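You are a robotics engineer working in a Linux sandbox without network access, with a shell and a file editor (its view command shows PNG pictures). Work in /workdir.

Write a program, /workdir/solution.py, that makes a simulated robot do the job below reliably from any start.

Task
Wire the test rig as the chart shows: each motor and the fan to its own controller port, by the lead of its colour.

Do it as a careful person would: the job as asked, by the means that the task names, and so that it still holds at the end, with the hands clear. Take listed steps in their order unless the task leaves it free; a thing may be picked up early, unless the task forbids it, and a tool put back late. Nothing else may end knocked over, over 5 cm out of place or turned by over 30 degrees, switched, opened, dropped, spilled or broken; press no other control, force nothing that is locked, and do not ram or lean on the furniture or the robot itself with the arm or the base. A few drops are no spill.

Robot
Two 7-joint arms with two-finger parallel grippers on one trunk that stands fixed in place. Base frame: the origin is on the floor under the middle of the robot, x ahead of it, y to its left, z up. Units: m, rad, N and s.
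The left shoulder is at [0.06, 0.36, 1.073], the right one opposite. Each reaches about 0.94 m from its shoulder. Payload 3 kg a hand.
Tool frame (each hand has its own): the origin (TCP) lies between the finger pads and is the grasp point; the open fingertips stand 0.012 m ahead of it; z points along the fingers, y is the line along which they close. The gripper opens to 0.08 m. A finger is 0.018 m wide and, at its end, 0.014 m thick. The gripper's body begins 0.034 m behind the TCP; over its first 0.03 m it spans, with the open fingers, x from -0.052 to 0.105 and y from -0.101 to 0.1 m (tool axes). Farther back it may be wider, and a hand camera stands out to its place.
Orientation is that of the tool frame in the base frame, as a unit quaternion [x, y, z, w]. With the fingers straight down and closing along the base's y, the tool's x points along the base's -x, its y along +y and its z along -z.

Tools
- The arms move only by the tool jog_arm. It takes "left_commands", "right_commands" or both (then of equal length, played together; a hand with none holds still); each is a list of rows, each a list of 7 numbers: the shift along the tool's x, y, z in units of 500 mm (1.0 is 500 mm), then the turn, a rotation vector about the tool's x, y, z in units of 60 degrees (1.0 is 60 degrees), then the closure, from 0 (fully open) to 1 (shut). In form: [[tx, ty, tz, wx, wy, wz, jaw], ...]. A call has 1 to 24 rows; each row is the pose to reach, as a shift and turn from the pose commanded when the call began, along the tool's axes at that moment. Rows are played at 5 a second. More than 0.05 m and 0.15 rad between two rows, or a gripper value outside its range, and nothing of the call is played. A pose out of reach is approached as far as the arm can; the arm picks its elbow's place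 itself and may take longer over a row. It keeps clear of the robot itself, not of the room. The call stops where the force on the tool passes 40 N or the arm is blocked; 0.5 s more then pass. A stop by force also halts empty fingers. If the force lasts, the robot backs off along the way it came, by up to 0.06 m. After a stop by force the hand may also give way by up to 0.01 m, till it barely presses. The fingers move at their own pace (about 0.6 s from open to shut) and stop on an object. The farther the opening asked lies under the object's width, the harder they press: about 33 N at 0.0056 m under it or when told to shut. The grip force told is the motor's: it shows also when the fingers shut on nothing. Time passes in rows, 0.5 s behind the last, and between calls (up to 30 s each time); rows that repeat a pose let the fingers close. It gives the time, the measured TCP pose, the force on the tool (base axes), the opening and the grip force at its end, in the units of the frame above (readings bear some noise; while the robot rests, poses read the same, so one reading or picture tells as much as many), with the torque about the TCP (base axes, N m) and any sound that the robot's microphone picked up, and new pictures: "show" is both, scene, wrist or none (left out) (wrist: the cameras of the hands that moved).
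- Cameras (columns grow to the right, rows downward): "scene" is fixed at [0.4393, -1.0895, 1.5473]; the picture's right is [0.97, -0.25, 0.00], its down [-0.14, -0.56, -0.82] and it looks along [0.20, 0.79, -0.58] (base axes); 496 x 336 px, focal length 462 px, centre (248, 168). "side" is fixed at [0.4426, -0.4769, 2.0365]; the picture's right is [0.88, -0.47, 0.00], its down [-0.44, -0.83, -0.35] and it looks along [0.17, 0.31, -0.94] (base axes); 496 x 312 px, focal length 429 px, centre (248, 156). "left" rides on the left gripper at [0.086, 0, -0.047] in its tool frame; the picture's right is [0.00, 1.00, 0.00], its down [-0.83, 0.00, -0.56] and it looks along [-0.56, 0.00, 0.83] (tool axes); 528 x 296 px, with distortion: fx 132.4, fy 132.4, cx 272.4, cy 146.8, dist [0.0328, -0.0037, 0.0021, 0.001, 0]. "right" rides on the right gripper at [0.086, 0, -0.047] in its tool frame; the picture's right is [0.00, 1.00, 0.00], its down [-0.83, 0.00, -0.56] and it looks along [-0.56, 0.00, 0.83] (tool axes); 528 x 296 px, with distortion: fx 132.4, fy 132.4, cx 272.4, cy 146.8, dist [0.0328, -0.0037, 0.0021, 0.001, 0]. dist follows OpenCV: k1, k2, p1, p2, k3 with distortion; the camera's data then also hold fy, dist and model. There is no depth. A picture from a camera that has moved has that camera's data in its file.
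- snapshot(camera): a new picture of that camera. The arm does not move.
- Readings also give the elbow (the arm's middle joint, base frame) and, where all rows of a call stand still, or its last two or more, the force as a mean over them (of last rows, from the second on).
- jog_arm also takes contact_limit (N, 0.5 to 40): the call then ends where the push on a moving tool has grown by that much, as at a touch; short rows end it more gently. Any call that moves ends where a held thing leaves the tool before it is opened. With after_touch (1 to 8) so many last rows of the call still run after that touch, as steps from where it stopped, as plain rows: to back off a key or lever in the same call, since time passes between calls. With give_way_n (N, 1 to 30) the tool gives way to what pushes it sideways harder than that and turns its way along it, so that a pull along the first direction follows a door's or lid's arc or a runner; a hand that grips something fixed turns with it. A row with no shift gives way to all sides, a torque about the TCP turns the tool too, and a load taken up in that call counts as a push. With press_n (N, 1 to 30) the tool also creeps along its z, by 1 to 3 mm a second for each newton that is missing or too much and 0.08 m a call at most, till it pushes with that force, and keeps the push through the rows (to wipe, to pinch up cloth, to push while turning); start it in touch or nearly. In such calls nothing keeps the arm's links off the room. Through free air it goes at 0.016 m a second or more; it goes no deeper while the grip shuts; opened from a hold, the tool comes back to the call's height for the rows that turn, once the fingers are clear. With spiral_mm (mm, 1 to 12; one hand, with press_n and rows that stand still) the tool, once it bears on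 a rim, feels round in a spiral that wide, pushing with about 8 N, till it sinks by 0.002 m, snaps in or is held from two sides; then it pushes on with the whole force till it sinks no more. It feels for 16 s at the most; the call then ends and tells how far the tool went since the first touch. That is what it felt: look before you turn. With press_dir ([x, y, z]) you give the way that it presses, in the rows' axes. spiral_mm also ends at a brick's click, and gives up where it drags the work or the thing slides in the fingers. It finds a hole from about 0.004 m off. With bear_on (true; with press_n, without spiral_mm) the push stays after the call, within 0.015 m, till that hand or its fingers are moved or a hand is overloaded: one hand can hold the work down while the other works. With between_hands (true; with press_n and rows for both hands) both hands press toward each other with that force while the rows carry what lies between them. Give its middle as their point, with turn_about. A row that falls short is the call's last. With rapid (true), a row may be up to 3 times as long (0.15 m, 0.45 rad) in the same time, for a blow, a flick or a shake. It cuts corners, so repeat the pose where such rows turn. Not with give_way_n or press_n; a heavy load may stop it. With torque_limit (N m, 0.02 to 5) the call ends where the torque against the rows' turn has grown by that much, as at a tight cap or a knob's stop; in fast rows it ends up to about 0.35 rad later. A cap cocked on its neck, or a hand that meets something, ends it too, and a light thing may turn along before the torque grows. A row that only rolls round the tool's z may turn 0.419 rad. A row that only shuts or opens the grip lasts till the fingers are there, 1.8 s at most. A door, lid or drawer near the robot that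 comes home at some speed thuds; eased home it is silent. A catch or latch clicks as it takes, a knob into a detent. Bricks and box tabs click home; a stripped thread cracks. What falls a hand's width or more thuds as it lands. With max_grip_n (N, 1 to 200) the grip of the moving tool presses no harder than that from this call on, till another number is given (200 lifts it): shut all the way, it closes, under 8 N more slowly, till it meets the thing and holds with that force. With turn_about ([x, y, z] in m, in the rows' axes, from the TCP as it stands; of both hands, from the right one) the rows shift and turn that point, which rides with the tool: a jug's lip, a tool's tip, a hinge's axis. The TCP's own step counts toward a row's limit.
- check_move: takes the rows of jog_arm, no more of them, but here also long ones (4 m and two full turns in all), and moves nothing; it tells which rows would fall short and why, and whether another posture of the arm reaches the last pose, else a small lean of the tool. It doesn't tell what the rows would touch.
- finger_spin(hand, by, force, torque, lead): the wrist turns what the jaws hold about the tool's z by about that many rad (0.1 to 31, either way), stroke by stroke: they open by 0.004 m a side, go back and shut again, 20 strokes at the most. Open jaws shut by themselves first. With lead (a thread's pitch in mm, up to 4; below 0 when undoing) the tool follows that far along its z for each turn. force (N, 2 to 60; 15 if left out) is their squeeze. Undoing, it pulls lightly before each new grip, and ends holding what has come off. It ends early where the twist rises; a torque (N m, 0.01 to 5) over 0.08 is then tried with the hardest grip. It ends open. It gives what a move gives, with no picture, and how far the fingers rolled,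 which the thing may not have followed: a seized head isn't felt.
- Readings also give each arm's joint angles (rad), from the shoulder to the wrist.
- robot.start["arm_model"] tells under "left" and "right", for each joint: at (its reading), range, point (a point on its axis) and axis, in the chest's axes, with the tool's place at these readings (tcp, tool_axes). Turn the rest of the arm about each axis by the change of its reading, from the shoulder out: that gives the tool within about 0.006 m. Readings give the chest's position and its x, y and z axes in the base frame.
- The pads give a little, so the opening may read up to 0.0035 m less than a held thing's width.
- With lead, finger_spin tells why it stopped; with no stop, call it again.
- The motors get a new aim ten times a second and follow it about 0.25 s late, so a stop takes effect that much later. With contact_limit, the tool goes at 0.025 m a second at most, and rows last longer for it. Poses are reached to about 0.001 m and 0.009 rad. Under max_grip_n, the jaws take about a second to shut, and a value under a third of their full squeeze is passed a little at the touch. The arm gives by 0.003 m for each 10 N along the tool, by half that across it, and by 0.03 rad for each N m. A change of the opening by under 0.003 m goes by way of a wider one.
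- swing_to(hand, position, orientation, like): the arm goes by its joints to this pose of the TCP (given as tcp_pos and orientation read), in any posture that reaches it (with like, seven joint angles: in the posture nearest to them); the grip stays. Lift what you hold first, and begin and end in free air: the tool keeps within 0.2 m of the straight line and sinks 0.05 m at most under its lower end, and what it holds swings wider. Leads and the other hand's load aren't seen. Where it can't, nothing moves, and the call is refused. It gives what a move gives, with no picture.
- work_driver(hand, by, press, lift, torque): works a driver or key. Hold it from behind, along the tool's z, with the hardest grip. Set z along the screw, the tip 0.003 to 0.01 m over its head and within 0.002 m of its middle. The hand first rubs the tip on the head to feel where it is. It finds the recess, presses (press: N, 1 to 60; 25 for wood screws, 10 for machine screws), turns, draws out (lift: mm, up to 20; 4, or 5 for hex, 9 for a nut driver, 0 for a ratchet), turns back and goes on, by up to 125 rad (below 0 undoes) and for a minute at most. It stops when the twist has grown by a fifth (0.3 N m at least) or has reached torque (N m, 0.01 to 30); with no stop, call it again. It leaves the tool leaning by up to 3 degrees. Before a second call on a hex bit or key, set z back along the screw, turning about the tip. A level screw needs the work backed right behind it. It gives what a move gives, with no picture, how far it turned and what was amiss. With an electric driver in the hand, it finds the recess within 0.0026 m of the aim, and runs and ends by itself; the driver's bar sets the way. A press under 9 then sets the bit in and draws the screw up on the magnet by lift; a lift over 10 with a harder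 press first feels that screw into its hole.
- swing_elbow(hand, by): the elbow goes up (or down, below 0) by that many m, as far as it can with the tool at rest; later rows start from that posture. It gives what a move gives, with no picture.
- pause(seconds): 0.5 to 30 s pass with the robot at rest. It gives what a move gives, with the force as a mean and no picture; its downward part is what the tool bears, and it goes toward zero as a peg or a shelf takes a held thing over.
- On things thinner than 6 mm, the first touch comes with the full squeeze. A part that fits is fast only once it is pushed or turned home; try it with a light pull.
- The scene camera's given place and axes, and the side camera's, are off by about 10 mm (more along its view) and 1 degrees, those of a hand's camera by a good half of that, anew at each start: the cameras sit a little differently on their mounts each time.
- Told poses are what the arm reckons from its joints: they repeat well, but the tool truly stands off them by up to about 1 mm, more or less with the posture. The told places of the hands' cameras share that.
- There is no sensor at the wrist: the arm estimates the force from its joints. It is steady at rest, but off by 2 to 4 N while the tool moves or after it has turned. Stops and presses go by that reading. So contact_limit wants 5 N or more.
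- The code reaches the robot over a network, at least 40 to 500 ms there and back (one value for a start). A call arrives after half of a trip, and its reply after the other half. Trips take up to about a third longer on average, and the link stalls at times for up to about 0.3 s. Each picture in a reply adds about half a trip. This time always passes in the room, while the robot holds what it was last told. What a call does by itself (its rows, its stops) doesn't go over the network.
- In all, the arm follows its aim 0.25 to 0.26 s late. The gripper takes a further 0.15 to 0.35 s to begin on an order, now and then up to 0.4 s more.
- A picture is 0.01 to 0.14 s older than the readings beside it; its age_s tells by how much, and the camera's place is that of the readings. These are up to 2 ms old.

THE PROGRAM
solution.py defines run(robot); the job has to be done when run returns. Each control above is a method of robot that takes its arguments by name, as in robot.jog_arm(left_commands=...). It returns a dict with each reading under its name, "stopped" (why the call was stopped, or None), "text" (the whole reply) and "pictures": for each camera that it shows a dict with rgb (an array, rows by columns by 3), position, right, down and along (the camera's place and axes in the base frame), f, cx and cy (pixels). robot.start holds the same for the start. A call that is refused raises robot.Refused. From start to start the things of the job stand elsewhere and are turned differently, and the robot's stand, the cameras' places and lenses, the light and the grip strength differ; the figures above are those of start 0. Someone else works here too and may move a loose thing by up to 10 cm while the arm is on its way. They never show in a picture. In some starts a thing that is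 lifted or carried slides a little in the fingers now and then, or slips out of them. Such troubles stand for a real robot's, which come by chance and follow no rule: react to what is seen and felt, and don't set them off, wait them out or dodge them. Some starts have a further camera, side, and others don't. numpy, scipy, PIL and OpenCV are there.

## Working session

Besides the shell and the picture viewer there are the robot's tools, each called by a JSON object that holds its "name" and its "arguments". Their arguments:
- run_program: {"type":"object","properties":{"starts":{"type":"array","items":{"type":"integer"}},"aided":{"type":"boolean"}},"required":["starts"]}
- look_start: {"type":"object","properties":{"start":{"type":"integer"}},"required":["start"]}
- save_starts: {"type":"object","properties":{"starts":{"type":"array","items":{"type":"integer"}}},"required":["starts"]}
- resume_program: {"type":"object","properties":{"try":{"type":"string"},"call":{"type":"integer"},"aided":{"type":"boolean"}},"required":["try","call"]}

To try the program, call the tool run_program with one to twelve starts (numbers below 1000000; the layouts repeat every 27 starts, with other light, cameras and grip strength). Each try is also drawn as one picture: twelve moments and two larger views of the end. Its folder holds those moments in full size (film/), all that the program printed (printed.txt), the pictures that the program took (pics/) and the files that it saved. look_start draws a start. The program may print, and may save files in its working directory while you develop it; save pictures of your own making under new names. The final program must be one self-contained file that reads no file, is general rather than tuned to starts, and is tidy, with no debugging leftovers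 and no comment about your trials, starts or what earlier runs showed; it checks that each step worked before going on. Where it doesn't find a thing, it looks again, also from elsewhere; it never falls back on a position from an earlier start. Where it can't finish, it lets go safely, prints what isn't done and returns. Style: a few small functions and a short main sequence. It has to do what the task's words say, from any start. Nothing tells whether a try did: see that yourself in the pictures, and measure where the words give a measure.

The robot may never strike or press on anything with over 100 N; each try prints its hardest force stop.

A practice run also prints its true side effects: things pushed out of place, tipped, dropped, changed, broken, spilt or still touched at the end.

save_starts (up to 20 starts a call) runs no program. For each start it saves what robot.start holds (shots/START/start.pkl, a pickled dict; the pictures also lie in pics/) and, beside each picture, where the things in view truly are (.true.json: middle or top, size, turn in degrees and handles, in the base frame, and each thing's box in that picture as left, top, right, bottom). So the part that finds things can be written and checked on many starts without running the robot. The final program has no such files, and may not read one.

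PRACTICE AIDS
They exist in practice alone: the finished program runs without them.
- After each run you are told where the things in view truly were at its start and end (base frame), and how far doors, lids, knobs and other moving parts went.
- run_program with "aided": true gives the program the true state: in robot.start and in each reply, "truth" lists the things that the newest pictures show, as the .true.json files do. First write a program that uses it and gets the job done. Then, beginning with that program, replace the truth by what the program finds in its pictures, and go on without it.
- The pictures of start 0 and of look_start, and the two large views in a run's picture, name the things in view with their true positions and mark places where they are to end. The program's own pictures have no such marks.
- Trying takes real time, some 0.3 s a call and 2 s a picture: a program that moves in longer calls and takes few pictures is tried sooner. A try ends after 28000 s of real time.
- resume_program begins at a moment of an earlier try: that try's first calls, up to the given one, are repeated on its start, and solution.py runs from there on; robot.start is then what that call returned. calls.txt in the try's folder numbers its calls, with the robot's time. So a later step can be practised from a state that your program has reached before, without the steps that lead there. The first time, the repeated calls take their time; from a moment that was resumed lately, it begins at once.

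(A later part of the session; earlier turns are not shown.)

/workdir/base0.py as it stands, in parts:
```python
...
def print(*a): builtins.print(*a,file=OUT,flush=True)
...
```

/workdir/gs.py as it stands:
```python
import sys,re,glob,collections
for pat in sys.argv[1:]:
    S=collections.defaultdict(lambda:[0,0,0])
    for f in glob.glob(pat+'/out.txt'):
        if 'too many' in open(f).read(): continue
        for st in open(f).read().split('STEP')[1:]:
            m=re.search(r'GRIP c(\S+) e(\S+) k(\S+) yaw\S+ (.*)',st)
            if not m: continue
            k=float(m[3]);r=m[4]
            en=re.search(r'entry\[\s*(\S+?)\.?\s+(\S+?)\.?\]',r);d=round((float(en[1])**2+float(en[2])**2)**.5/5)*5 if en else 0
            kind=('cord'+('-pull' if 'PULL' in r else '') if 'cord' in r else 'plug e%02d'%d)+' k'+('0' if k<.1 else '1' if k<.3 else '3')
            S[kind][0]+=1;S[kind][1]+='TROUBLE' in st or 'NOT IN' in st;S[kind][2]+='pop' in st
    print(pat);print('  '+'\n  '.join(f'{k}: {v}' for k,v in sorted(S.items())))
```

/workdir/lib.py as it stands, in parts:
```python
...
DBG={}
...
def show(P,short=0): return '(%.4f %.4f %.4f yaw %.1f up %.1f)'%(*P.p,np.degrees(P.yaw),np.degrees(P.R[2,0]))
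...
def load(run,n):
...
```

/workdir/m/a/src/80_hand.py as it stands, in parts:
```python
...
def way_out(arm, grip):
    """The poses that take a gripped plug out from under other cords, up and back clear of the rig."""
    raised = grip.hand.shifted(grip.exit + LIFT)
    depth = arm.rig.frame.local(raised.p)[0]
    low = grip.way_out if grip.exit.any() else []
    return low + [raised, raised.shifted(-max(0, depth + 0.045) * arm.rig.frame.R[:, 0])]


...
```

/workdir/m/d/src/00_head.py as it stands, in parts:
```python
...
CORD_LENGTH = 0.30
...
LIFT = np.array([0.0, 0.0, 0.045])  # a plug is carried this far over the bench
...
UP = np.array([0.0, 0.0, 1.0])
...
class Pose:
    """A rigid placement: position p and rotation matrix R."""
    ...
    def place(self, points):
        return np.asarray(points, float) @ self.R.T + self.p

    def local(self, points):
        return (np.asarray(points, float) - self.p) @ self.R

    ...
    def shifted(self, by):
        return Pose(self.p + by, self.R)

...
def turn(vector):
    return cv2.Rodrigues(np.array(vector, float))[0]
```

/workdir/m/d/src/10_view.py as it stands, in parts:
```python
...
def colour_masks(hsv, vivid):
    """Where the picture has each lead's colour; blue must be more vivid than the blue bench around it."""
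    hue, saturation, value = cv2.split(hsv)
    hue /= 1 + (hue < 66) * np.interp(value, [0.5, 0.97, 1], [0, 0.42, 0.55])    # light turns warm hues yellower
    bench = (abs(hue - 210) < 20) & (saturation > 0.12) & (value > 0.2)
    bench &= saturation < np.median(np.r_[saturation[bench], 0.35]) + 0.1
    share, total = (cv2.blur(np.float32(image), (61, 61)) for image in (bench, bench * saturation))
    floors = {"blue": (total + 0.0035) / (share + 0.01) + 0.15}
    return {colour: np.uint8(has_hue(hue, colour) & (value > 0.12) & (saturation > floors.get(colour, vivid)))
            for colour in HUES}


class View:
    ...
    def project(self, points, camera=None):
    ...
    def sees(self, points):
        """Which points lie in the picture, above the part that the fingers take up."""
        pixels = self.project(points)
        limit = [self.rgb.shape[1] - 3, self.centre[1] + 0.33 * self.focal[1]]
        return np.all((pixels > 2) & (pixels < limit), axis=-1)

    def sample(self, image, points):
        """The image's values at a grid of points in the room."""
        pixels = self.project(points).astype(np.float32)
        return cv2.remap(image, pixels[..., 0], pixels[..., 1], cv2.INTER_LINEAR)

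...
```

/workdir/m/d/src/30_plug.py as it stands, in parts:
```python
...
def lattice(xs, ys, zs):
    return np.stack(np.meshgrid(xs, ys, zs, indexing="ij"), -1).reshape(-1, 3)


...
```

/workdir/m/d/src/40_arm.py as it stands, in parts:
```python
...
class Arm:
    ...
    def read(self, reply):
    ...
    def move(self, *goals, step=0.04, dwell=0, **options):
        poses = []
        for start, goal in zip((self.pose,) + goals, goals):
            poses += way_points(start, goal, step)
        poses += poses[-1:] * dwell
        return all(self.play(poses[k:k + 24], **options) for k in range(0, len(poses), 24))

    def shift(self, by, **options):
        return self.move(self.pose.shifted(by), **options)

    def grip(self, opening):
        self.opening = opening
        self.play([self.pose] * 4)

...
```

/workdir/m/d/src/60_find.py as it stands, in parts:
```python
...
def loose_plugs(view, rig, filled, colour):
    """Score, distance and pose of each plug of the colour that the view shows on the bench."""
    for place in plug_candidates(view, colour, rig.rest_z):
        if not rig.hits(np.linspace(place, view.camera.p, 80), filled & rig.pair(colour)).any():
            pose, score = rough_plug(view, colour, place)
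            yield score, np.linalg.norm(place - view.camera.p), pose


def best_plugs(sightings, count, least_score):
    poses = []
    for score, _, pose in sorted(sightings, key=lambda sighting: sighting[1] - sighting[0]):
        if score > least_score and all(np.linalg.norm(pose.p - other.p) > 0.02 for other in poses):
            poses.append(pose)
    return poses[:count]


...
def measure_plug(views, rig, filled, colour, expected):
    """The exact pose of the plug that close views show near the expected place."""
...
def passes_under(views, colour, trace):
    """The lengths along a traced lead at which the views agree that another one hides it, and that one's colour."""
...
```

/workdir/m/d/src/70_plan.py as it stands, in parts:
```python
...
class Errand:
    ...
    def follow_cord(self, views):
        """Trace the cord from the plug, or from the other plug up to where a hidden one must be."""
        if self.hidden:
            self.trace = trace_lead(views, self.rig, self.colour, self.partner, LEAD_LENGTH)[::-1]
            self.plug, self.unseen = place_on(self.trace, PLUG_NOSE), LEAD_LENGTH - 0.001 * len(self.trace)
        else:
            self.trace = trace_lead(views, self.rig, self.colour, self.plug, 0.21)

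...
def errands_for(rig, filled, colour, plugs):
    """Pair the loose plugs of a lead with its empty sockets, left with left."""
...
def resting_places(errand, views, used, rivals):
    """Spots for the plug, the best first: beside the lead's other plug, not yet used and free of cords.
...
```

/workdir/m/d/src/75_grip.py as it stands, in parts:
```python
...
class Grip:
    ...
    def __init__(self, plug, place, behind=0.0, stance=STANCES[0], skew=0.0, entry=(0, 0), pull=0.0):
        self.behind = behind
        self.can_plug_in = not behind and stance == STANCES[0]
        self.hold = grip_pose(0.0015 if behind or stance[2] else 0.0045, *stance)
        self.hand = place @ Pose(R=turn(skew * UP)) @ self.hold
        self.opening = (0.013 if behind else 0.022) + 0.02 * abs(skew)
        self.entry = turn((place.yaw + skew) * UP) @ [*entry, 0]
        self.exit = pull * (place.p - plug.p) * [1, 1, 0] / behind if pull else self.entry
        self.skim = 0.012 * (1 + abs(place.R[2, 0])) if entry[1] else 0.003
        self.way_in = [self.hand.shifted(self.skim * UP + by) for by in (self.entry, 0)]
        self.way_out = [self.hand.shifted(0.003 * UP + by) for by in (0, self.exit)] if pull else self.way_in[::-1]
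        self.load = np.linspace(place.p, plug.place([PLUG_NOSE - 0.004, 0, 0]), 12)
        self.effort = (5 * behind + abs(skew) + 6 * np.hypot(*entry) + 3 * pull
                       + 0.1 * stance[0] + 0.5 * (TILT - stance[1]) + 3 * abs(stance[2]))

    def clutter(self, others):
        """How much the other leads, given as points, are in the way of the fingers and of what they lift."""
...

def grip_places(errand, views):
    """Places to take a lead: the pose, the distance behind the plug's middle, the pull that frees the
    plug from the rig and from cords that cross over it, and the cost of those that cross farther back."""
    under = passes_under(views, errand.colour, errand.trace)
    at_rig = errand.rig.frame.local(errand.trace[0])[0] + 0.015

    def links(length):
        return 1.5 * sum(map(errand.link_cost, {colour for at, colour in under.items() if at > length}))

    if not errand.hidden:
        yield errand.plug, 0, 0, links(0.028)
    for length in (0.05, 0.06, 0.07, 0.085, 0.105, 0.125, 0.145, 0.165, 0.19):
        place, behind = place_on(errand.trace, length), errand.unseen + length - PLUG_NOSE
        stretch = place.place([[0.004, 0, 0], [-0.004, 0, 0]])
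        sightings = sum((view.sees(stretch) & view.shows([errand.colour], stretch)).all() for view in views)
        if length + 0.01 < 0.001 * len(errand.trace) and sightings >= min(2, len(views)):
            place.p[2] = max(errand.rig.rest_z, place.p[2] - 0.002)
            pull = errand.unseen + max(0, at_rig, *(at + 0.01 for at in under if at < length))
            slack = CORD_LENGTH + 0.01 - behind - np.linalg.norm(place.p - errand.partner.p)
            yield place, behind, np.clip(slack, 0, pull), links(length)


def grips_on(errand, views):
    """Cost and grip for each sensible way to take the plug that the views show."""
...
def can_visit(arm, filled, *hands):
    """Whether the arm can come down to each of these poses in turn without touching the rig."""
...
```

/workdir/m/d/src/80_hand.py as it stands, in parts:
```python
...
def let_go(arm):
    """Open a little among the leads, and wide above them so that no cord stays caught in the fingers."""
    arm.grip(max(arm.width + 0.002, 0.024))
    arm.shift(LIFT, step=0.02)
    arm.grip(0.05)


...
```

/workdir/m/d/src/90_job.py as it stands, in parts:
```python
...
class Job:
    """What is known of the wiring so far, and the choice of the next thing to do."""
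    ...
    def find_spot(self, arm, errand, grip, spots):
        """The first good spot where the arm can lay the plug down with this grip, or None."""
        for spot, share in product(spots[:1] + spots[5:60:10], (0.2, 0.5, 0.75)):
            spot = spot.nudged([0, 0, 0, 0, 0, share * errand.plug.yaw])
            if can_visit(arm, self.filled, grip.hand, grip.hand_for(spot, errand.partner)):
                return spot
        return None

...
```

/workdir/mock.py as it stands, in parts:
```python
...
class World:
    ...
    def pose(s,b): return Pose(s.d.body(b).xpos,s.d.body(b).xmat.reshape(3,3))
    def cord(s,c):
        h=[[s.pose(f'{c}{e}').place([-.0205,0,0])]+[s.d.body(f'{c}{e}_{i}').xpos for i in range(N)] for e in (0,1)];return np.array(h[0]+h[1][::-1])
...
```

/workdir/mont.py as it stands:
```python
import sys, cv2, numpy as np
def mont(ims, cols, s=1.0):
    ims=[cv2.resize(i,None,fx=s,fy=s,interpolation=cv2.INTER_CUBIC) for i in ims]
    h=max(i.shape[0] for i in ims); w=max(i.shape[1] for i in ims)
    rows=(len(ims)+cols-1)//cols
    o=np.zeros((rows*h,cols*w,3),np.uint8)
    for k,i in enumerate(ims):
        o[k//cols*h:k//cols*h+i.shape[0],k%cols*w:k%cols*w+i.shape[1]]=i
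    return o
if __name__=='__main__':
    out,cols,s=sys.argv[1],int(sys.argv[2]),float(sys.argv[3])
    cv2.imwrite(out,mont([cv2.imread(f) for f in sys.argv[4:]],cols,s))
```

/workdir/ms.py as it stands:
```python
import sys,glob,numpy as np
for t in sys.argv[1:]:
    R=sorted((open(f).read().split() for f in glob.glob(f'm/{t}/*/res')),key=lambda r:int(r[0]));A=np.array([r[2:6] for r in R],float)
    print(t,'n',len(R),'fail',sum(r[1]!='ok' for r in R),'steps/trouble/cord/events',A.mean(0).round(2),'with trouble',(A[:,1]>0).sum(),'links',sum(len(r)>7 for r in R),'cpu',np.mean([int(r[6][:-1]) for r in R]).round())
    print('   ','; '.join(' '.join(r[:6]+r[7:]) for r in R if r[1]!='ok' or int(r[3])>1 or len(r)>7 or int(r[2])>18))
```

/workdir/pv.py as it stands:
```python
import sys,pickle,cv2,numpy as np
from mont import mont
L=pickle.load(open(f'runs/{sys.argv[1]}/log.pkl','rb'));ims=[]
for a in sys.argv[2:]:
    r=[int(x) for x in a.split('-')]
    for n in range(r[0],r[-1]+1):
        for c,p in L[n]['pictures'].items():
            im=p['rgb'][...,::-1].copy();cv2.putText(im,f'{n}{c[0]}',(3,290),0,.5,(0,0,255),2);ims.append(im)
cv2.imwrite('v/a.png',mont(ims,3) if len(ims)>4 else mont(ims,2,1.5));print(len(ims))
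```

View /workdir/v/a.png

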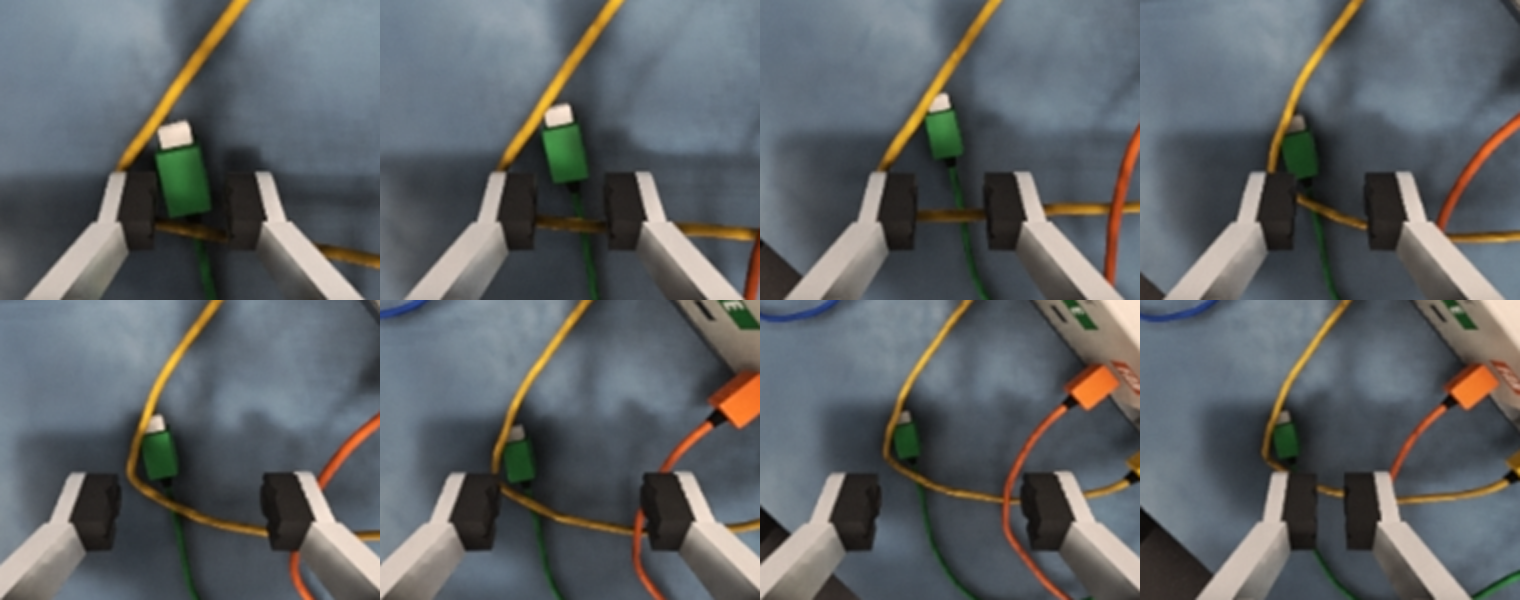

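```bash
cd /workdir && python - <<'E'
p='/workdir/src/80_hand.py';s=open(p).read()
s=s.replace('''    """Open a little among the leads, and wide above them so that no cord stays caught in the fingers."""
    arm.grip(max(arm.width + 0.002, 0.024))
    arm.shift(LIFT, step=0.02)
''','''    """Open a little among the leads and wide above them; rising towards the rig slackens a caught cord."""
    arm.grip(max(arm.width + 0.002, 0.024))
    slack = np.clip(-0.07 - arm.rig.frame.local(arm.pose.p)[0], 0, 0.025) * arm.rig.frame.R[:, 0]
    arm.move(arm.pose.shifted(0.4 * LIFT), arm.pose.shifted(LIFT + slack), step=0.02)
''')
open(p,'w').write(s)
E
cat lg.py; python gs.py 'runs/013_*' 'runs/017_*' 'm/c/*' | tail -20; grep -E "LOOK|MISSING" runs/017_start121/out.txt | tail -3 | cut -c1-150;  grep -E "LOOK|GRIP" runs/017_start125/out.txt | sed -n '17,32p' | cut -c1-150
```

```text
import sys,pickle,numpy as np
from scipy.spatial.transform import Rotation
np.set_printoptions(precision=3,suppress=True,linewidth=220)
L=pickle.load(open(f'runs/{sys.argv[1]}/log.pkl','rb'));h=sys.argv[2]
a,b=[int(x) for x in sys.argv[3].split('-')]
for n in range(a,b+1):
    d=L[n]
    if h+'_orientation' not in d: print(n,d['call'],[(t['name'][0],t['centre'],t.get('yaw',0)+90,t.get('tilt')) for t in d.get('truth',[]) if t['name'].endswith('plug') and t['name'].split()[0] in sys.argv[4:]]);continue
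    R=Rotation.from_quat(d[h+'_orientation']).as_matrix()
    print(n,d['call'][:4],np.array(d[h+'_tcp_pos']),'yaw %.0f'%np.degrees(np.arctan2(R[1,0],R[0,0])),'F',np.round(d[h+'_ft_force'],0),'w %.1f'%(d[h+'_gripper_width']*1e3),(d['stopped'] or '')[:40],[(t['name'][0],t['centre'],t.get('yaw',0)+90,t.get('tilt')) for t in d.get('truth',[]) if t['name'].endswith('plug') and t['name'].split()[0] in sys.argv[4:]] if d['pictures'] else '')
  plug e25 k3: [3, 0, 0]
  plug e35 k0: [1, 0, 0]
  plug e35 k3: [1, 1, 1]
m/c/*
  cord k0: [32, 2, 1]
  cord k1: [3, 1, 0]
  cord k3: [3, 0, 1]
  cord-pull k0: [24, 0, 0]
  cord-pull k1: [3, 0, 0]
  cord-pull k3: [5, 0, 0]
  plug e00 k0: [502, 5, 0]
  plug e00 k1: [20, 2, 0]
  plug e00 k3: [8, 0, 0]
  plug e20 k0: [16, 0, 0]
  plug e20 k1: [11, 0, 0]
  plug e20 k3: [12, 2, 0]
  plug e25 k0: [6, 0, 0]
  plug e25 k1: [7, 0, 0]
  plug e25 k3: [7, 0, 0]
  plug e35 k3: [6, 0, 0]
[492] LOOK filled [0, 1, 2, 3, 4, 5, 7, 8, 9] []
[492]    MISSING {6}
[496] LOOK filled [0, 1, 2, 3, 4, 5, 6, 7, 8, 9] []
[256] LOOK filled [0, 1, 2, 3, 4, 6, 7, 9] [('g', 5, '0.654 -0.038 -9'), ('g', 8, '0.647 -0.112 0')]
[263]    GRIP c2.90 e0.55 k2.35 yaw-25  entry[-23.  11.]  
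[283] LOOK filled [0, 1, 2, 3, 4, 6, 7, 8, 9] [('g', 5, '0.672 -0.043 67')]
[290]    GRIP c2.34 e0.64 k0.00 yaw75 cord-104 entry[-19.   5.]  STAGE 0.713 -0.115 13
[308] LOOK filled [0, 1, 2, 3, 4, 6, 7, 8, 9] [('g', 5, '0.659 -0.061 67')]
[315]    GRIP c2.24 e0.54 k0.00 yaw62 cord-84 entry[-18.   9.]  STAGE 0.713 -0.085 13
[333] LOOK filled [0, 1, 2, 3, 4, 6, 7, 8, 9] [('g', 5, '0.681 -0.044 59')]
[340]    GRIP c2.44 e0.74 k0.00 yaw74 cord-124 entry[-19.   6.]  STAGE 0.713 -0.115 12
[358] LOOK filled [0, 1, 2, 3, 4, 6, 7, 8, 9] [('g', 5, '0.672 -0.063 67')]
[365]    GRIP c2.44 e0.74 k0.00 yaw73 cord-124 entry[-19.   6.]  STAGE 0.683 -0.100 46
[383] LOOK filled [0, 1, 2, 3, 4, 6, 7, 8, 9] [('g', 5, '0.666 -0.090 74')]
[390]    GRIP c2.36 e0.50 k0.16 yaw53 cord-64  PULL[-27. -53.] STAGE 0.623 -0.100 13
[408] LOOK filled [0, 1, 2, 3, 4, 6, 7, 8, 9] [('g', 5, '0.596 -0.084 81')]
[415]    GRIP c0.00 e0.00 k0.00 yaw81    
[435] LOOK filled [0, 1, 2, 3, 4, 5, 6, 7, 8, 9] []
[570] LOOK filled [0, 1, 2, 3, 4, 5, 6, 7, 8, 9] []
```

```bash
cd /workdir && python gs.py 'runs/01[2357]_*' | head -24; python pv.py 017_start125 46 256 283 308 333 358 383 408 435 && cp v/a.png v/b.png; cat > t_m6.py <<'E'
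from lib import *
L,arms,view=load('017_start121',492)
top = lattice([-0.004, 0, 0.004], [-0.004, 0, 0.004], [0.005]);ims=[]
for k in (490,492,494,496):
    v=view(k);P=arms[0].rig.seats[6].place(top);print(k,v.sample(v.hsv,P[None])[0].T)
    c=np.int32(v.project(P).mean(0));im=cv2.getRectSubPix((v.rgb[...,::-1]*255).astype(np.uint8),(61,61),c.tolist());im=cv2.resize(im,None,fx=5,fy=5,interpolation=0)
    for p in v.project(P): cv2.circle(im,np.int32((p-c+30.5)*5).tolist(),2,(255,0,255),-1)
    ims.append(im)
cv2.imwrite('v/a.png',np.hstack(ims))
E
python t_m6.py
```

```text
runs/01[2357]_*
  cord k0: [16, 0, 2]
  cord k1: [2, 0, 0]
  cord k3: [1, 0, 0]
  cord-pull k0: [13, 0, 1]
  cord-pull k1: [3, 0, 0]
  cord-pull k3: [1, 0, 0]
  plug e00 k0: [349, 1, 0]
  plug e00 k1: [11, 1, 0]
  plug e00 k3: [4, 1, 0]
  plug e20 k0: [9, 0, 0]
  plug e20 k1: [5, 2, 0]
  plug e20 k3: [4, 0, 0]
  plug e25 k0: [3, 0, 0]
  plug e25 k1: [6, 0, 0]
  plug e25 k3: [6, 0, 0]
  plug e35 k0: [1, 0, 0]
  plug e35 k3: [2, 2, 1]
  plug e45 k0: [1, 1, 0]
  plug e45 k1: [1, 1, 0]
  plug e45 k3: [4, 1, 0]
9
490 [[0. 0. 0. 0. 0. 0. 0. 0. 0.]
 [0. 0. 0. 0. 0. 0. 0. 0. 0.]
 [0. 0. 0. 0. 0. 0. 0. 0. 0.]]
492 [[0. 0. 0. 0. 0. 0. 0. 0. 0.]
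 [0. 0. 0. 0. 0. 0. 0. 0. 0.]
 [0. 0. 0. 0. 0. 0. 0. 0. 0.]]
494 [[ 0.   29.63 28.05  0.   29.47 27.49  0.    0.   27.58]
 [ 0.    0.78  0.73  0.    0.78  0.74  0.    0.    0.74]
 [ 0.    0.98  0.96  0.    0.99  0.95  0.    0.    0.94]]
496 [[29.35 29.57 29.07 28.75 29.16 28.33 27.35 27.71 27.05]
 [ 0.71  0.71  0.7   0.72  0.72  0.71  0.73  0.73  0.72]
 [ 1.    1.    1.    1.    1.    1.    1.    1.    1.  ]]
```

View /workdir/v/b.png

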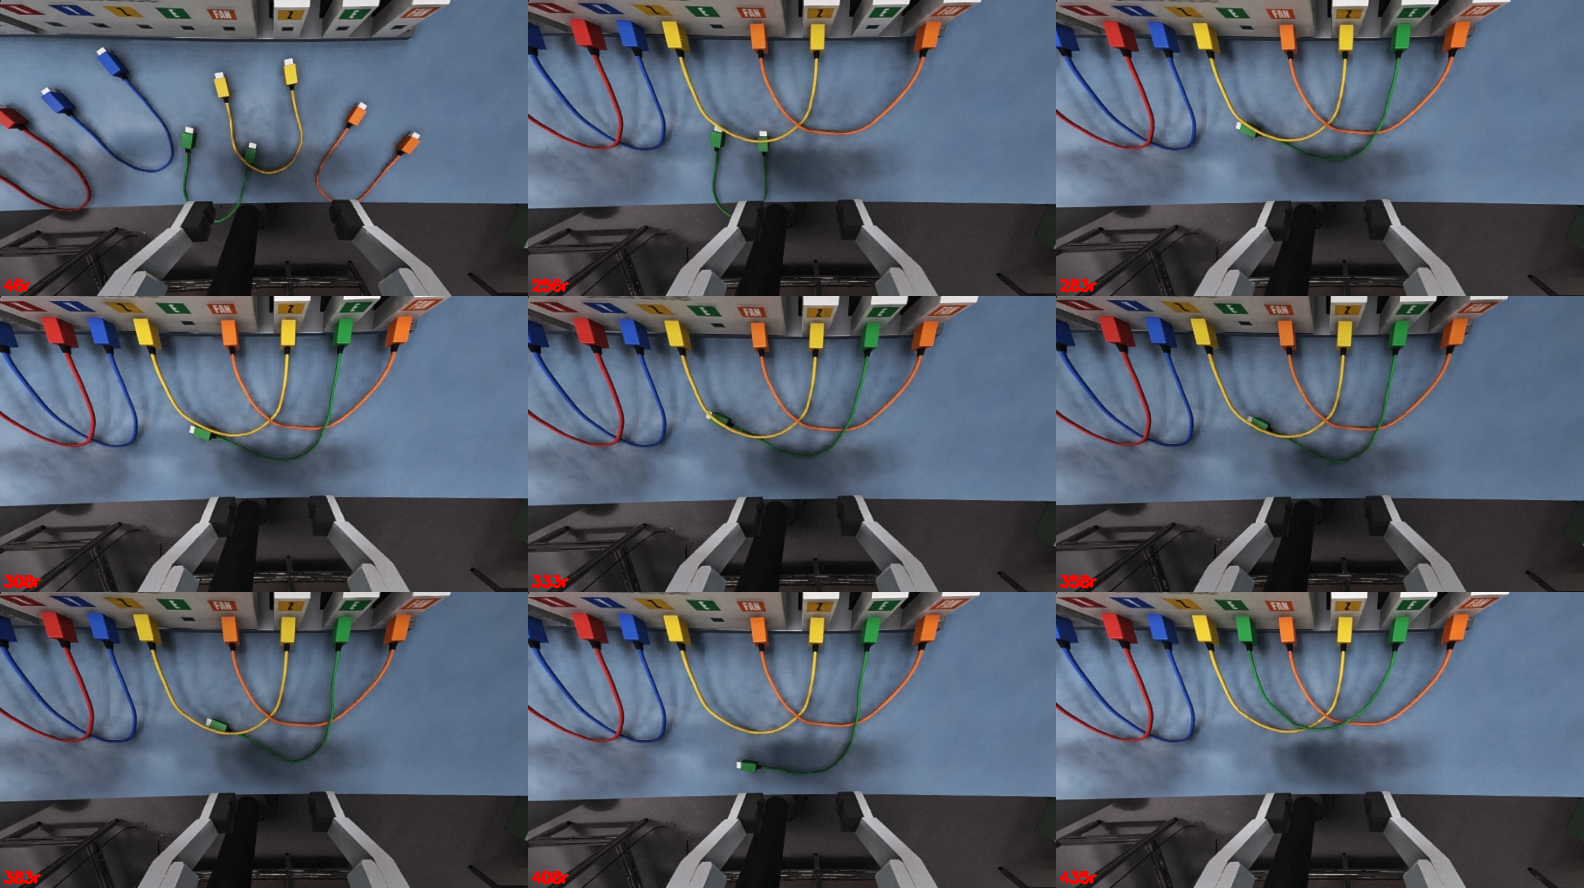

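View /workdir/v/a.png

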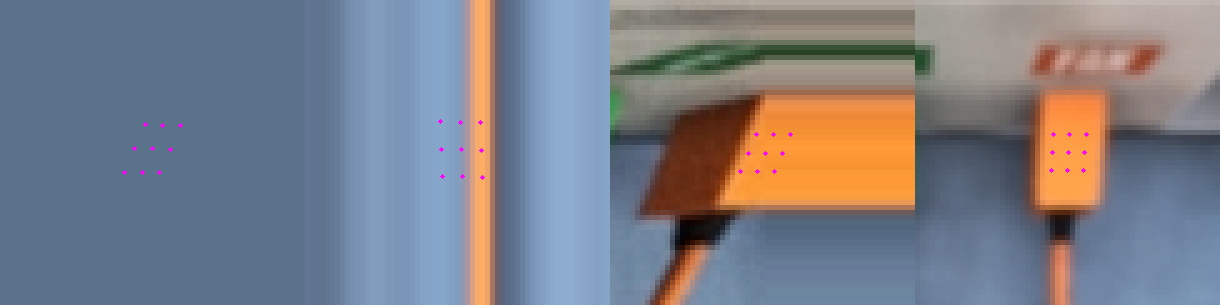

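```bash
cd /workdir && sed -i 's/(490,492,494,496)/(486,488)/' t_m6.py; python t_m6.py
```

```text
486 [[0. 0. 0. 0. 0. 0. 0. 0. 0.]
 [0. 0. 0. 0. 0. 0. 0. 0. 0.]
 [0. 0. 0. 0. 0. 0. 0. 0. 0.]]
488 [[43.79 44.15 43.48 43.24 43.58 43.31 41.52 41.94 41.2 ]
 [ 0.64  0.64  0.63  0.65  0.65  0.64  0.66  0.66  0.65]
 [ 1.    1.    1.    1.    1.    1.    1.    1.    1.  ]]
```

View /workdir/v/a.png

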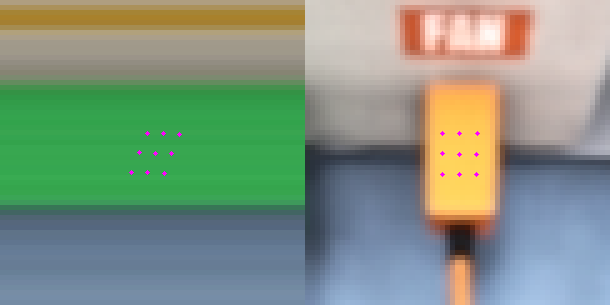

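```bash
cd /workdir && cat > t_gl.py <<'E'
from lib import *
import re
R=[];top = lattice([-0.004, 0, 0.004], [-0.003, 0, 0.003], [0.006])
for d in sorted(glob.glob('runs/01[01237]*')):
    run=d[5:];txt=open(d+'/out.txt').read()
    L,arms,view=load(run,45)
    for m in re.finditer(r'\[(\d+)\] LOOK filled (\[.*?\]) (\[.*\])',txt):
        n=int(m.group(1));P=[(arms[0].rig.colours[s][0],arms[0].rig.seats[s]) for s in eval(m.group(2)) if s in(4,6,7,9)]
        try: P+=[(c,Pose([*map(float,t.split()[:2]),.7462],turn(np.radians(float(t.split()[2]))*UP))) for c,_,t in eval(m.group(3)) if c in 'oy']
        except Exception: pass
        for k in (n-2,n):
            if L[k]['call']!='snapshot': continue
            v=view(k);h,s,val=cv2.split(v.hsv);bench=(abs(h-210)<20)&(s>.12)&(val>.2)
            for c,p in P:
                if v.sees(p.place(top)).all() and abs(p.p[1]-v.camera.p[1])<.25:
                    R.append((c=='o',*np.median(v.sample(v.hsv,p.place(top)[None])[0],0),np.percentile(val[bench],75),np.percentile(v.rgb[...,0][bench],75),np.percentile(v.rgb[...,1][bench],75),p.p[2]>.76))
np.save('gl.npy',R)
E
python t_gl.py; python - <<'E'
import numpy as np,cv2
R=np.load('/workdir/gl.npy');R=R[(R[:,2]>.35)];print(len(R));ims=[]
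for col in (3,2,4,6):
    im=np.zeros((420,700,3),np.uint8)
    for r in R:
        if col==3 or r[3]>.985: cv2.circle(im,(int((r[1]-10)*12),int(r[col]*600-200)),1,(0,100,255) if r[0] else (0,255,255),1)
    for h in range(10,70,10): cv2.putText(im,str(h),((h-10)*12,15),0,.5,(255,255,255));im[:,(h-10)*12,0]=255
    for v in range(4,11): cv2.putText(im,str(v/10),(0,v*60-200),0,.4,(255,255,255));im[v*60-200,:,0]=255
    ims.append(im)
cv2.imwrite('/workdir/v/a.png',np.vstack([np.hstack(ims[:2]),np.hstack(ims[2:])]))
E
```

```text
4604
```

View /workdir/v/a.png

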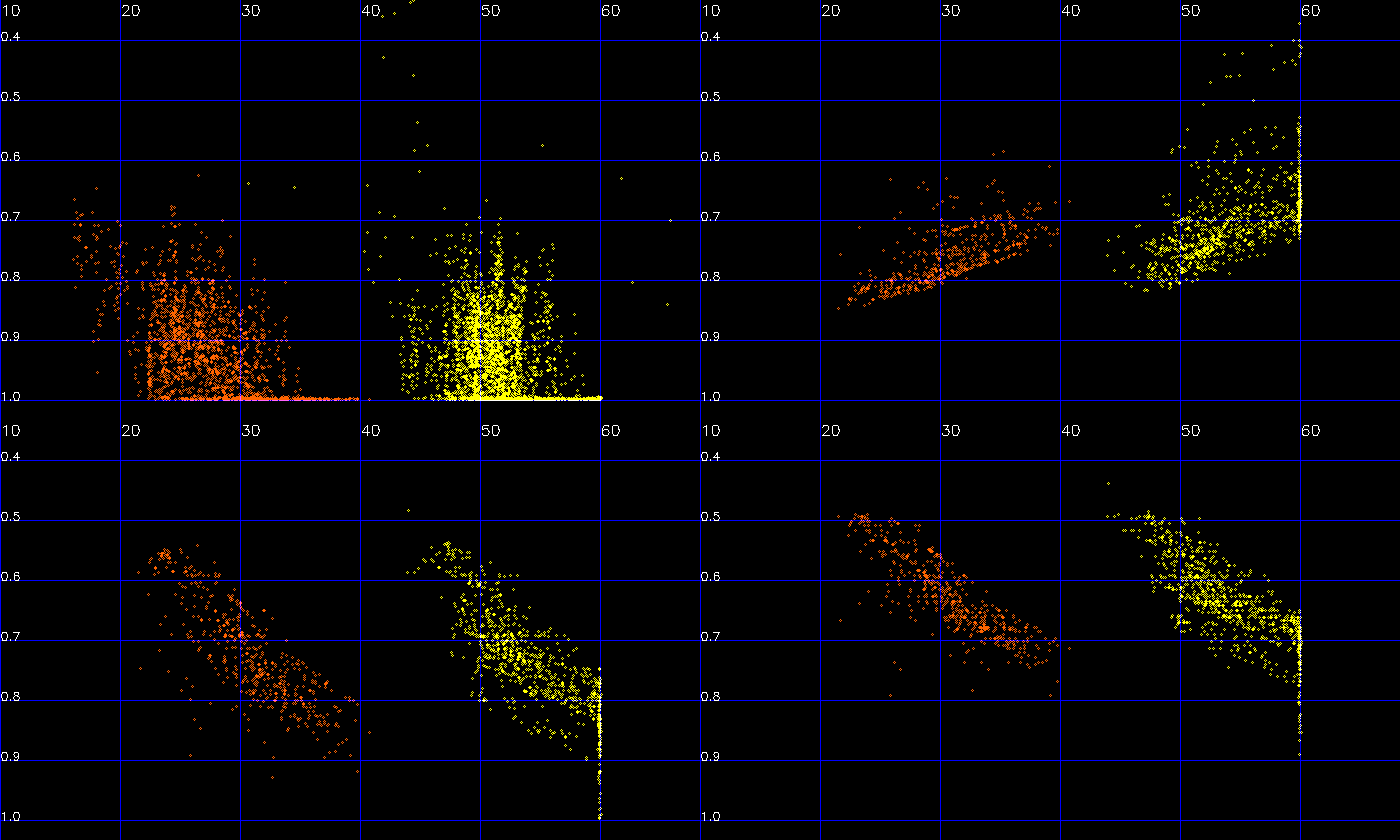

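```bash
cd /workdir && python - <<'E'
p='/workdir/src/10_view.py';s=open(p).read()
s=s.replace('''    hue /= 1 + (hue < 66) * np.interp(value, [0.5, 0.97, 1], [0, 0.42, 0.55])    # light turns warm hues yellower
''','''    glare = np.interp(value, [0.5, 0.97], [0, 0.42]) + (value > 0.98) * np.interp(saturation, [0.65, 0.82], [0.29, 0])
    hue /= 1 + (hue < 66) * glare                   # strong light turns warm hues yellower
''')
open(p,'w').write(s)
E
./mk.sh; cat > t_p125.py <<'E'
from lib import *
run,n,sock,col=sys.argv[1],int(sys.argv[2]),int(sys.argv[3]),sys.argv[4]
L,arms,view=load(run,n);arm=arms[1];job=Job(arms);job.filled=set(range(10))-{sock};job.views=[view(n-9),view(n-7)]
views=[view(n-4),view(n-2),view(n)]
s=[x for v in job.views for x in loose_plugs(v,job.rig,job.filled,col)];e,=errands_for(arm.rig,job.filled,col,best_plugs(s,1,1.2))
e.plug=measure_plug(views,arm.rig,job.filled,col,e.plug.p);e.follow_cord(views)
print({round(k,3):c for k,c in passes_under(views,col,e.trace).items()})
print([(round(b,3),round(float(p),3),l) for _,b,p,l in grip_places(e,views)])
spots=resting_places(e,job.views,[],[]);print([show(s) for s in spots[:1]+spots[5:60:10]])
G=sorted([(c+.7*(not g.can_plug_in),g) for c,g in grips_on(e,views)],key=lambda x:x[0]);k=0
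for c,g in G:
    ok=can_visit(arm,job.filled,g.way_in[0],g.hand,g.way_out[-1]);sp=ok and job.find_spot(arm,e,g,spots)
    print('%.2f b%.3f k%.2f'%(c,g.behind,g.clutter(DBG['others'])),(g.entry*1e3).round(),(g.exit*1e3).round(),'yaw %.0f'%np.degrees(g.hand.yaw),ok,sp and show(sp));k+=1
    if k>11:break
E
python t_p125.py 017_start112 333 5 green; python t_p125.py 017_start125 340 5 green
```

```text
   free fit (0.6602 -0.0274 0.7449 yaw 49.8 up -1.2) 0.24957041423886292 [ 0.66 -0.03  0.75] -0.012344189394847894
   fit (0.6601 -0.0273 0.7453 yaw 49.7 up 0.0) 0.2508870810441589 cover 0.38221153846153844 err 
{np.float64(0.0): 'yellow', np.float64(0.001): 'yellow', np.float64(0.002): 'yellow', np.float64(0.003): 'yellow', np.float64(0.004): 'yellow', np.float64(0.005): 'yellow', np.float64(0.006): 'yellow', np.float64(0.007): 'yellow', np.float64(0.008): 'yellow', np.float64(0.009): 'yellow', np.float64(0.01): 'yellow', np.float64(0.011): 'yellow', np.float64(0.012): 'yellow', np.float64(0.013): 'yellow', np.float64(0.014): 'yellow', np.float64(0.015): 'yellow', np.float64(0.016): 'yellow', np.float64(0.017): 'yellow', np.float64(0.018): 'yellow', np.float64(0.019): 'yellow', np.float64(0.02): 'yellow', np.float64(0.021): 'yellow', np.float64(0.022): 'yellow', np.float64(0.023): 'yellow', np.float64(0.024): 'yellow', np.float64(0.025): 'yellow', np.float64(0.026): 'yellow', np.float64(0.027): 'yellow'}
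[(0, 0.0, 0.0), (0.03, 0.037, 0.0), (0.039, 0.037, 0.0), (0.05, 0.037, 0.0), (0.065, 0.037, 0.0), (0.084, 0.023, 0.0), (0.104, 0.008, 0.0), (0.124, 0.0, 0.0), (0.145, 0.0, 0.0), (0.17, 0.0, 0.0)]
['(0.7149 -0.0655 0.7473 yaw -0.0 up 0.0)', '(0.6999 -0.0355 0.7473 yaw -0.0 up 0.0)', '(0.6549 -0.0504 0.7473 yaw -0.0 up 0.0)', '(0.6399 -0.0204 0.7473 yaw -0.0 up 0.0)', '(0.6549 -0.0804 0.7473 yaw -0.0 up 0.0)', '(0.6399 -0.0954 0.7473 yaw -0.0 up 0.0)', '(0.6999 -0.0055 0.7473 yaw -0.0 up 0.0)']
1.44 b0.124 k0.00 [-20.   1.   0.] [-20.   1.   0.] yaw 86 False False
1.55 b0.000 k1.34 [ 27. -23.   0.] [ 27. -23.   0.] yaw 50 True (0.7149 -0.0655 0.7473 yaw 9.9 up 0.0)
1.57 b0.000 k1.36 [-27.  23.   0.] [-27.  23.   0.] yaw 50 True (0.7149 -0.0655 0.7473 yaw 9.9 up 0.0)
1.63 b0.145 k0.00 [-34.  -6.   0.] [-34.  -6.   0.] yaw 100 False False
1.66 b0.124 k0.00 [-20.   1.   0.] [-20.   1.   0.] yaw 86 True (0.7149 -0.0655 0.7473 yaw 9.9 up 0.0)
1.80 b0.000 k1.68 [ 15. -13.   0.] [ 15. -13.   0.] yaw 50 True (0.7149 -0.0655 0.7473 yaw 9.9 up 0.0)
1.80 b0.124 k0.00 [-18.   8.   0.] [-18.   8.   0.] yaw 66 True (0.7149 -0.0655 0.7473 yaw 9.9 up 0.0)
1.81 b0.000 k1.40 [-31.  17.   0.] [-31.  17.   0.] yaw 61 True (0.7149 -0.0655 0.7473 yaw 9.9 up 0.0)
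1.81 b0.000 k1.69 [-15.  13.   0.] [-15.  13.   0.] yaw 50 True (0.7149 -0.0655 0.7473 yaw 9.9 up 0.0)
1.85 b0.145 k0.00 [-34.  -6.   0.] [-34.  -6.   0.] yaw 100 False False
1.87 b0.000 k1.46 [ 22. -27.   0.] [ 22. -27.   0.] yaw 38 True (0.7149 -0.0655 0.7473 yaw 9.9 up 0.0)
1.89 b0.124 k0.00 [-33. -10.   0.] [-33. -10.   0.] yaw 107 False False
   free fit (0.6808 -0.0461 0.7451 yaw 62.4 up -1.7) 0.277913675077479 [ 0.68 -0.05  0.74] -0.02272540753057089
   fit (0.6807 -0.0461 0.7457 yaw 62.6 up 0.0) 0.27863775928442264 cover 0.28365384615384615 err 
{np.float64(0.022): 'yellow', np.float64(0.023): 'yellow', np.float64(0.024): 'yellow', np.float64(0.025): 'yellow', np.float64(0.026): 'yellow', np.float64(0.027): 'yellow', np.float64(0.028): 'yellow', np.float64(0.029): 'yellow', np.float64(0.03): 'yellow', np.float64(0.031): 'yellow', np.float64(0.032): 'yellow', np.float64(0.033): 'yellow', np.float64(0.034): 'yellow', np.float64(0.035): 'yellow', np.float64(0.036): 'yellow', np.float64(0.037): 'yellow', np.float64(0.038): 'yellow', np.float64(0.039): 'yellow', np.float64(0.04): 'yellow', np.float64(0.041): 'yellow', np.float64(0.042): 'yellow', np.float64(0.043): 'yellow', np.float64(0.044): 'yellow', np.float64(0.045): 'yellow', np.float64(0.046): 'yellow', np.float64(0.047): 'yellow', np.float64(0.048): 'yellow', np.float64(0.049): 'yellow', np.float64(0.05): 'yellow', np.float64(0.051): 'yellow', np.float64(0.052): 'yellow', np.float64(0.053): 'yellow', np.float64(0.054): 'yellow', np.float64(0.055): 'yellow', np.float64(0.056): 'yellow', np.float64(0.057): 'yellow', np.float64(0.058): 'yellow', np.float64(0.059): 'yellow', np.float64(0.06): 'yellow', np.float64(0.061): 'yellow', np.float64(0.062): 'yellow', np.float64(0.063): 'yellow', np.float64(0.064): 'yellow',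 np.float64(0.065): 'yellow', np.float64(0.066): 'yellow', np.float64(0.067): 'yellow', np.float64(0.068): 'yellow', np.float64(0.069): 'yellow', np.float64(0.07): 'yellow', np.float64(0.071): 'yellow', np.float64(0.072): 'yellow', np.float64(0.073): 'yellow', np.float64(0.074): 'yellow', np.float64(0.075): 'yellow', np.float64(0.076): 'yellow', np.float64(0.077): 'yellow', np.float64(0.078): 'yellow', np.float64(0.079): 'yellow', np.float64(0.08): 'yellow', np.float64(0.081): 'yellow', np.float64(0.082): 'yellow', np.float64(0.083): 'yellow'}
[(0, 0.0, 0.0), (0.065, 0.043, 0.0), (0.084, 0.028, 0.0), (0.104, 0.013, 0.0), (0.124, 0.0, 0.0), (0.145, 0.0, 0.0), (0.17, 0.0, 0.0)]
['(0.7130 -0.1149 0.7477 yaw -0.1 up 0.0)', '(0.6980 -0.1148 0.7477 yaw -0.1 up 0.0)', '(0.6230 -0.1148 0.7477 yaw -0.1 up 0.0)', '(0.6230 -0.1298 0.7477 yaw -0.1 up 0.0)', '(0.6831 -0.0248 0.7477 yaw -0.1 up 0.0)', '(0.6530 -0.0848 0.7477 yaw -0.1 up 0.0)', '(0.6981 -0.0248 0.7477 yaw -0.1 up 0.0)']
1.44 b0.124 k0.00 [-19.   6.   0.] [-19.   6.   0.] yaw 74 True (0.7130 -0.1149 0.7477 yaw 12.5 up 0.0)
1.54 b0.145 k0.00 [-20.  -0.   0.] [-20.  -0.   0.] yaw 90 False False
1.66 b0.124 k0.00 [-19.   6.   0.] [-19.   6.   0.] yaw 74 True (0.7130 -0.1149 0.7477 yaw 12.5 up 0.0)
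1.76 b0.170 k0.00 [-33. -11.   0.] [-33. -11.   0.] yaw 108 False False
1.76 b0.145 k0.00 [-20.  -0.   0.] [-20.  -0.   0.] yaw 90 False False
1.78 b0.000 k1.57 [-31.  16.   0.] [-31.  16.   0.] yaw 63 True (0.7130 -0.1149 0.7477 yaw 12.5 up 0.0)
1.80 b0.124 k0.00 [-16.  12.   0.] [-16.  12.   0.] yaw 53 True (0.7130 -0.1149 0.7477 yaw 12.5 up 0.0)
1.80 b0.124 k0.00 [-20.  -2.   0.] [-20.  -2.   0.] yaw 95 False False
1.85 b0.000 k1.73 [-18.   9.   0.] [-18.   9.   0.] yaw 63 True (0.7130 -0.1149 0.7477 yaw 12.5 up 0.0)
1.90 b0.145 k0.00 [-19.   7.   0.] [-19.   7.   0.] yaw 69 True (0.7130 -0.1149 0.7477 yaw 46.9 up 0.0)
1.97 b0.124 k0.00 [-19.   6.   0.] [-19.   6.   0.] yaw -106 True (0.7130 -0.1149 0.7477 yaw 12.5 up 0.0)
1.98 b0.170 k0.00 [-33. -11.   0.] [-33. -11.   0.] yaw 108 False False
```

```bash
cd /workdir && python - <<'E'
p='/workdir/src/75_grip.py';s=open(p).read()
s=s.replace('''            slack = CORD_LENGTH + 0.01 - behind - np.linalg.norm(place.p - errand.partner.p)
            yield place, behind, np.clip(slack, 0, pull), links(length)
''','''            yield place, behind, slack_pull(errand, place, behind, pull), links(length)
''')
s=s.replace('''def grip_places(''','''def slack_pull(errand, place, behind, pull):
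    """As much of a pull at this place of the cord as does not drag the lead's other plug."""
    pulls = np.linspace(0, pull, 12)
    spans = np.linalg.norm(place.p + np.outer(pulls / behind, place.p - errand.plug.p) - errand.partner.p, axis=1)
    return pulls[spans <= max(CORD_LENGTH + 0.01 - behind, spans[0])].max()


def grip_places(''')
s=s.replace('6 * np.hypot(*entry) + 3 * pull','(20 * np.hypot(*entry)) ** 2 + 3 * pull')
open(p,'w').write(s)
E
./mk.sh; cat mt.sh; ./mt.sh e "$(cat hard.txt)" > /dev/null 2>&1; python ms.py e
```

```text
#!/bin/bash
# mt.sh TAG "seeds" [overrides] : run listed seeds on two processes
cd /workdir; T=$1; S=($2); shift 2; mkdir -p m/$T; rm -rf m/$T/*; cp -r ${SRC:-src} m/$T/src
printf '%s\n' "${S[@]}" | xargs -P2 -I{} python mr.py m/$T/src $T {},{}-0 "$@"; python ms.py $T
Still running in the background as job /tmp/bash_jobs.1000/35d9f4938485 (pid 8841).
```

```bash
cd /workdir; python ms.py e; python ms.py c; python gs.py 'm/e/*'
```

```text
e n 54 fail 1 steps/trouble/cord/events [12.65  0.35  1.52  0.06] with trouble 11 links 0 cpu 46.0
    63 ok 16 2 4 0; 79 ok 17 3 2 0; 84 FAIL 25 6 6 2
c n 54 fail 0 steps/trouble/cord/events [12.31  0.22  1.3   0.09] with trouble 9 links 0 cpu 55.0
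    63 ok 16 2 4 0; 79 ok 17 3 2 0
m/e/*
  cord k0: [38, 3, 1]
  cord k1: [4, 1, 0]
  cord k3: [3, 1, 0]
  cord-pull k0: [27, 0, 0]
  cord-pull k1: [5, 0, 0]
  cord-pull k3: [5, 0, 0]
  plug e00 k0: [515, 9, 0]
  plug e00 k1: [24, 3, 0]
  plug e00 k3: [12, 0, 0]
  plug e20 k0: [10, 0, 0]
  plug e20 k1: [10, 1, 0]
  plug e20 k3: [13, 1, 0]
  plug e25 k0: [5, 0, 0]
  plug e25 k1: [5, 0, 0]
  plug e25 k3: [6, 0, 0]
  plug e35 k3: [1, 0, 0]
```

```bash
cd /workdir; python sm.py ../m/e/84 | cut -c1-230; cat mf.py | head -20; python mf.py e 84
```

```text
== ../m/e/84
[4] L blue 3: ASIDE @0.628 0.039 11° z0.7502 up0.9 c1.00 e0.00 k0.00 yaw11 STAGE 0.655 0.078 2 w16.0
[132] L blue 1: ASIDE @0.592 0.159 22° z0.7495 up9.1 c1.31 e0.31 k0.00 yaw24 cord-30 entry[-8. 18.] STAGE 0.670 0.159 4 w3.4
[156] L blue 1: ASIDE @0.671 0.159 3° c1.00 e0.00 k0.00 yaw3 STAGE 0.640 0.173 0 w15.2
[205] L yellow 4: ASIDE @0.709 0.182 74° c4.31 e0.40 k0.00 yaw51 STAGE 0.655 0.006 14 w15.2
[282] L blue 1: @0.660 0.042 89° c2.98 e0.00 k0.07 yaw89  w15.2 OK
[308] L yellow 4: @0.741 0.154 34° z0.7504 up-17.7 c5.25 e0.48 k0.16 yaw38 cord-64 entry[ 12. -16.] STAGE 0.715 0.051 6 w3.4
[332] R blue 3: @0.604 -0.007 -150° z0.7496 up1.5 c4.03 e0.00 k0.12 yaw-150 STAGE 0.715 0.124 -29 w16.0
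[356] R blue 3: @0.610 -0.004 -113° c2.19 e0.16 k1.03 yaw-113 entry[18. -8.] STAGE 0.715 0.094 -22 w15.2
[381] L blue 3: @0.674 0.062 -98° mis0.35 c0.43 e0.40 k0.03 yaw-76  w12.4 NOT IN TIP OVER
[433] L blue 3: @0.625 0.071 -90° z0.7505 up0.3 mis0.26 w20.8 TROUBLE the fingers did not shut on the lead alone
[454] L blue 3: @0.623 0.071 -90° z0.7497 up0.3 mis0.26 c1.20 e0.20 k0.00 yaw-79  w21.2 TROUBLE the fingers did not shut on the lead alone
[475] L blue 3: @0.622 0.071 -91° z0.7498 up0.6 mis0.26 c2.21 e0.51 k0.00 yaw-75 cord-30 STAGE 0.685 0.139 -18 w3.4
[499] L blue 3: @0.702 0.100 -68° z0.7535 up-19.0 mis0.31 ERR[ 1.4 -0.5 -0.5 1.2 -6.6 -2.9] c0.40 e0.40 k0.00 yaw-47  w12.4 NOT IN TIP OVER
[524] L blue 3: @0.721 0.115 -61° z0.7524 up-21.9 mis0.29 c1.95 e0.25 k0.00 yaw-57 cord-50 STAGE 0.715 0.154 -12 w3.4
[548] L blue 3: @0.724 0.154 -78° z0.7543 up-20.5 c2.22 e0.52 k0.00 yaw-62 cord-104 STAGE 0.715 0.154 -58 w3.4
[572] L blue 3: @0.707 0.157 -84° z0.7516 up-12.4 c2.50 e0.80 k0.00 yaw-78 STAGE 0.655 0.139 -16 w16.4 TROUBLE the fingers did not shut on the lead alone
[593] L blue 3: @0.703 0.160 -89° z0.7518 up-13.8 c2.31 e0.52 k0.09 yaw-64 cord-104 STAGE 0.655 0.139 -17 w3.4 <606:heard: pop | taut> TROUBLE the plug was lost or held back on the way MISSING {1, 3}
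Not wired: blue (no loose plug is in sight and within reach). GAVE UP ['blue'] no loose plug is in sight and within reach
import cv2,numpy as np,sys
from mont import mont
R=[]
for a in sys.argv[2:]:
    s,*r=a.split(':');r=[int(x) for x in r[0].split('-')] if r else [0,99]
    im=cv2.imread(f'/workdir/m/{sys.argv[1]}/{s}/film.png');T=[im[r:r+150,c:c+400] for r in range(0,im.shape[0],150) for c in range(0,im.shape[1],400)];T=[cv2.resize(t,(320,120),interpolation=cv2.INTER_AREA) for t in T if t.std()>1][r[0]:r[-1]+1]
    cv2.putText(T[0],s,(0,22),0,.7,(255,255,255),2);R+=T
cv2.imwrite('/workdir/v/a.png',mont(R,5))
```

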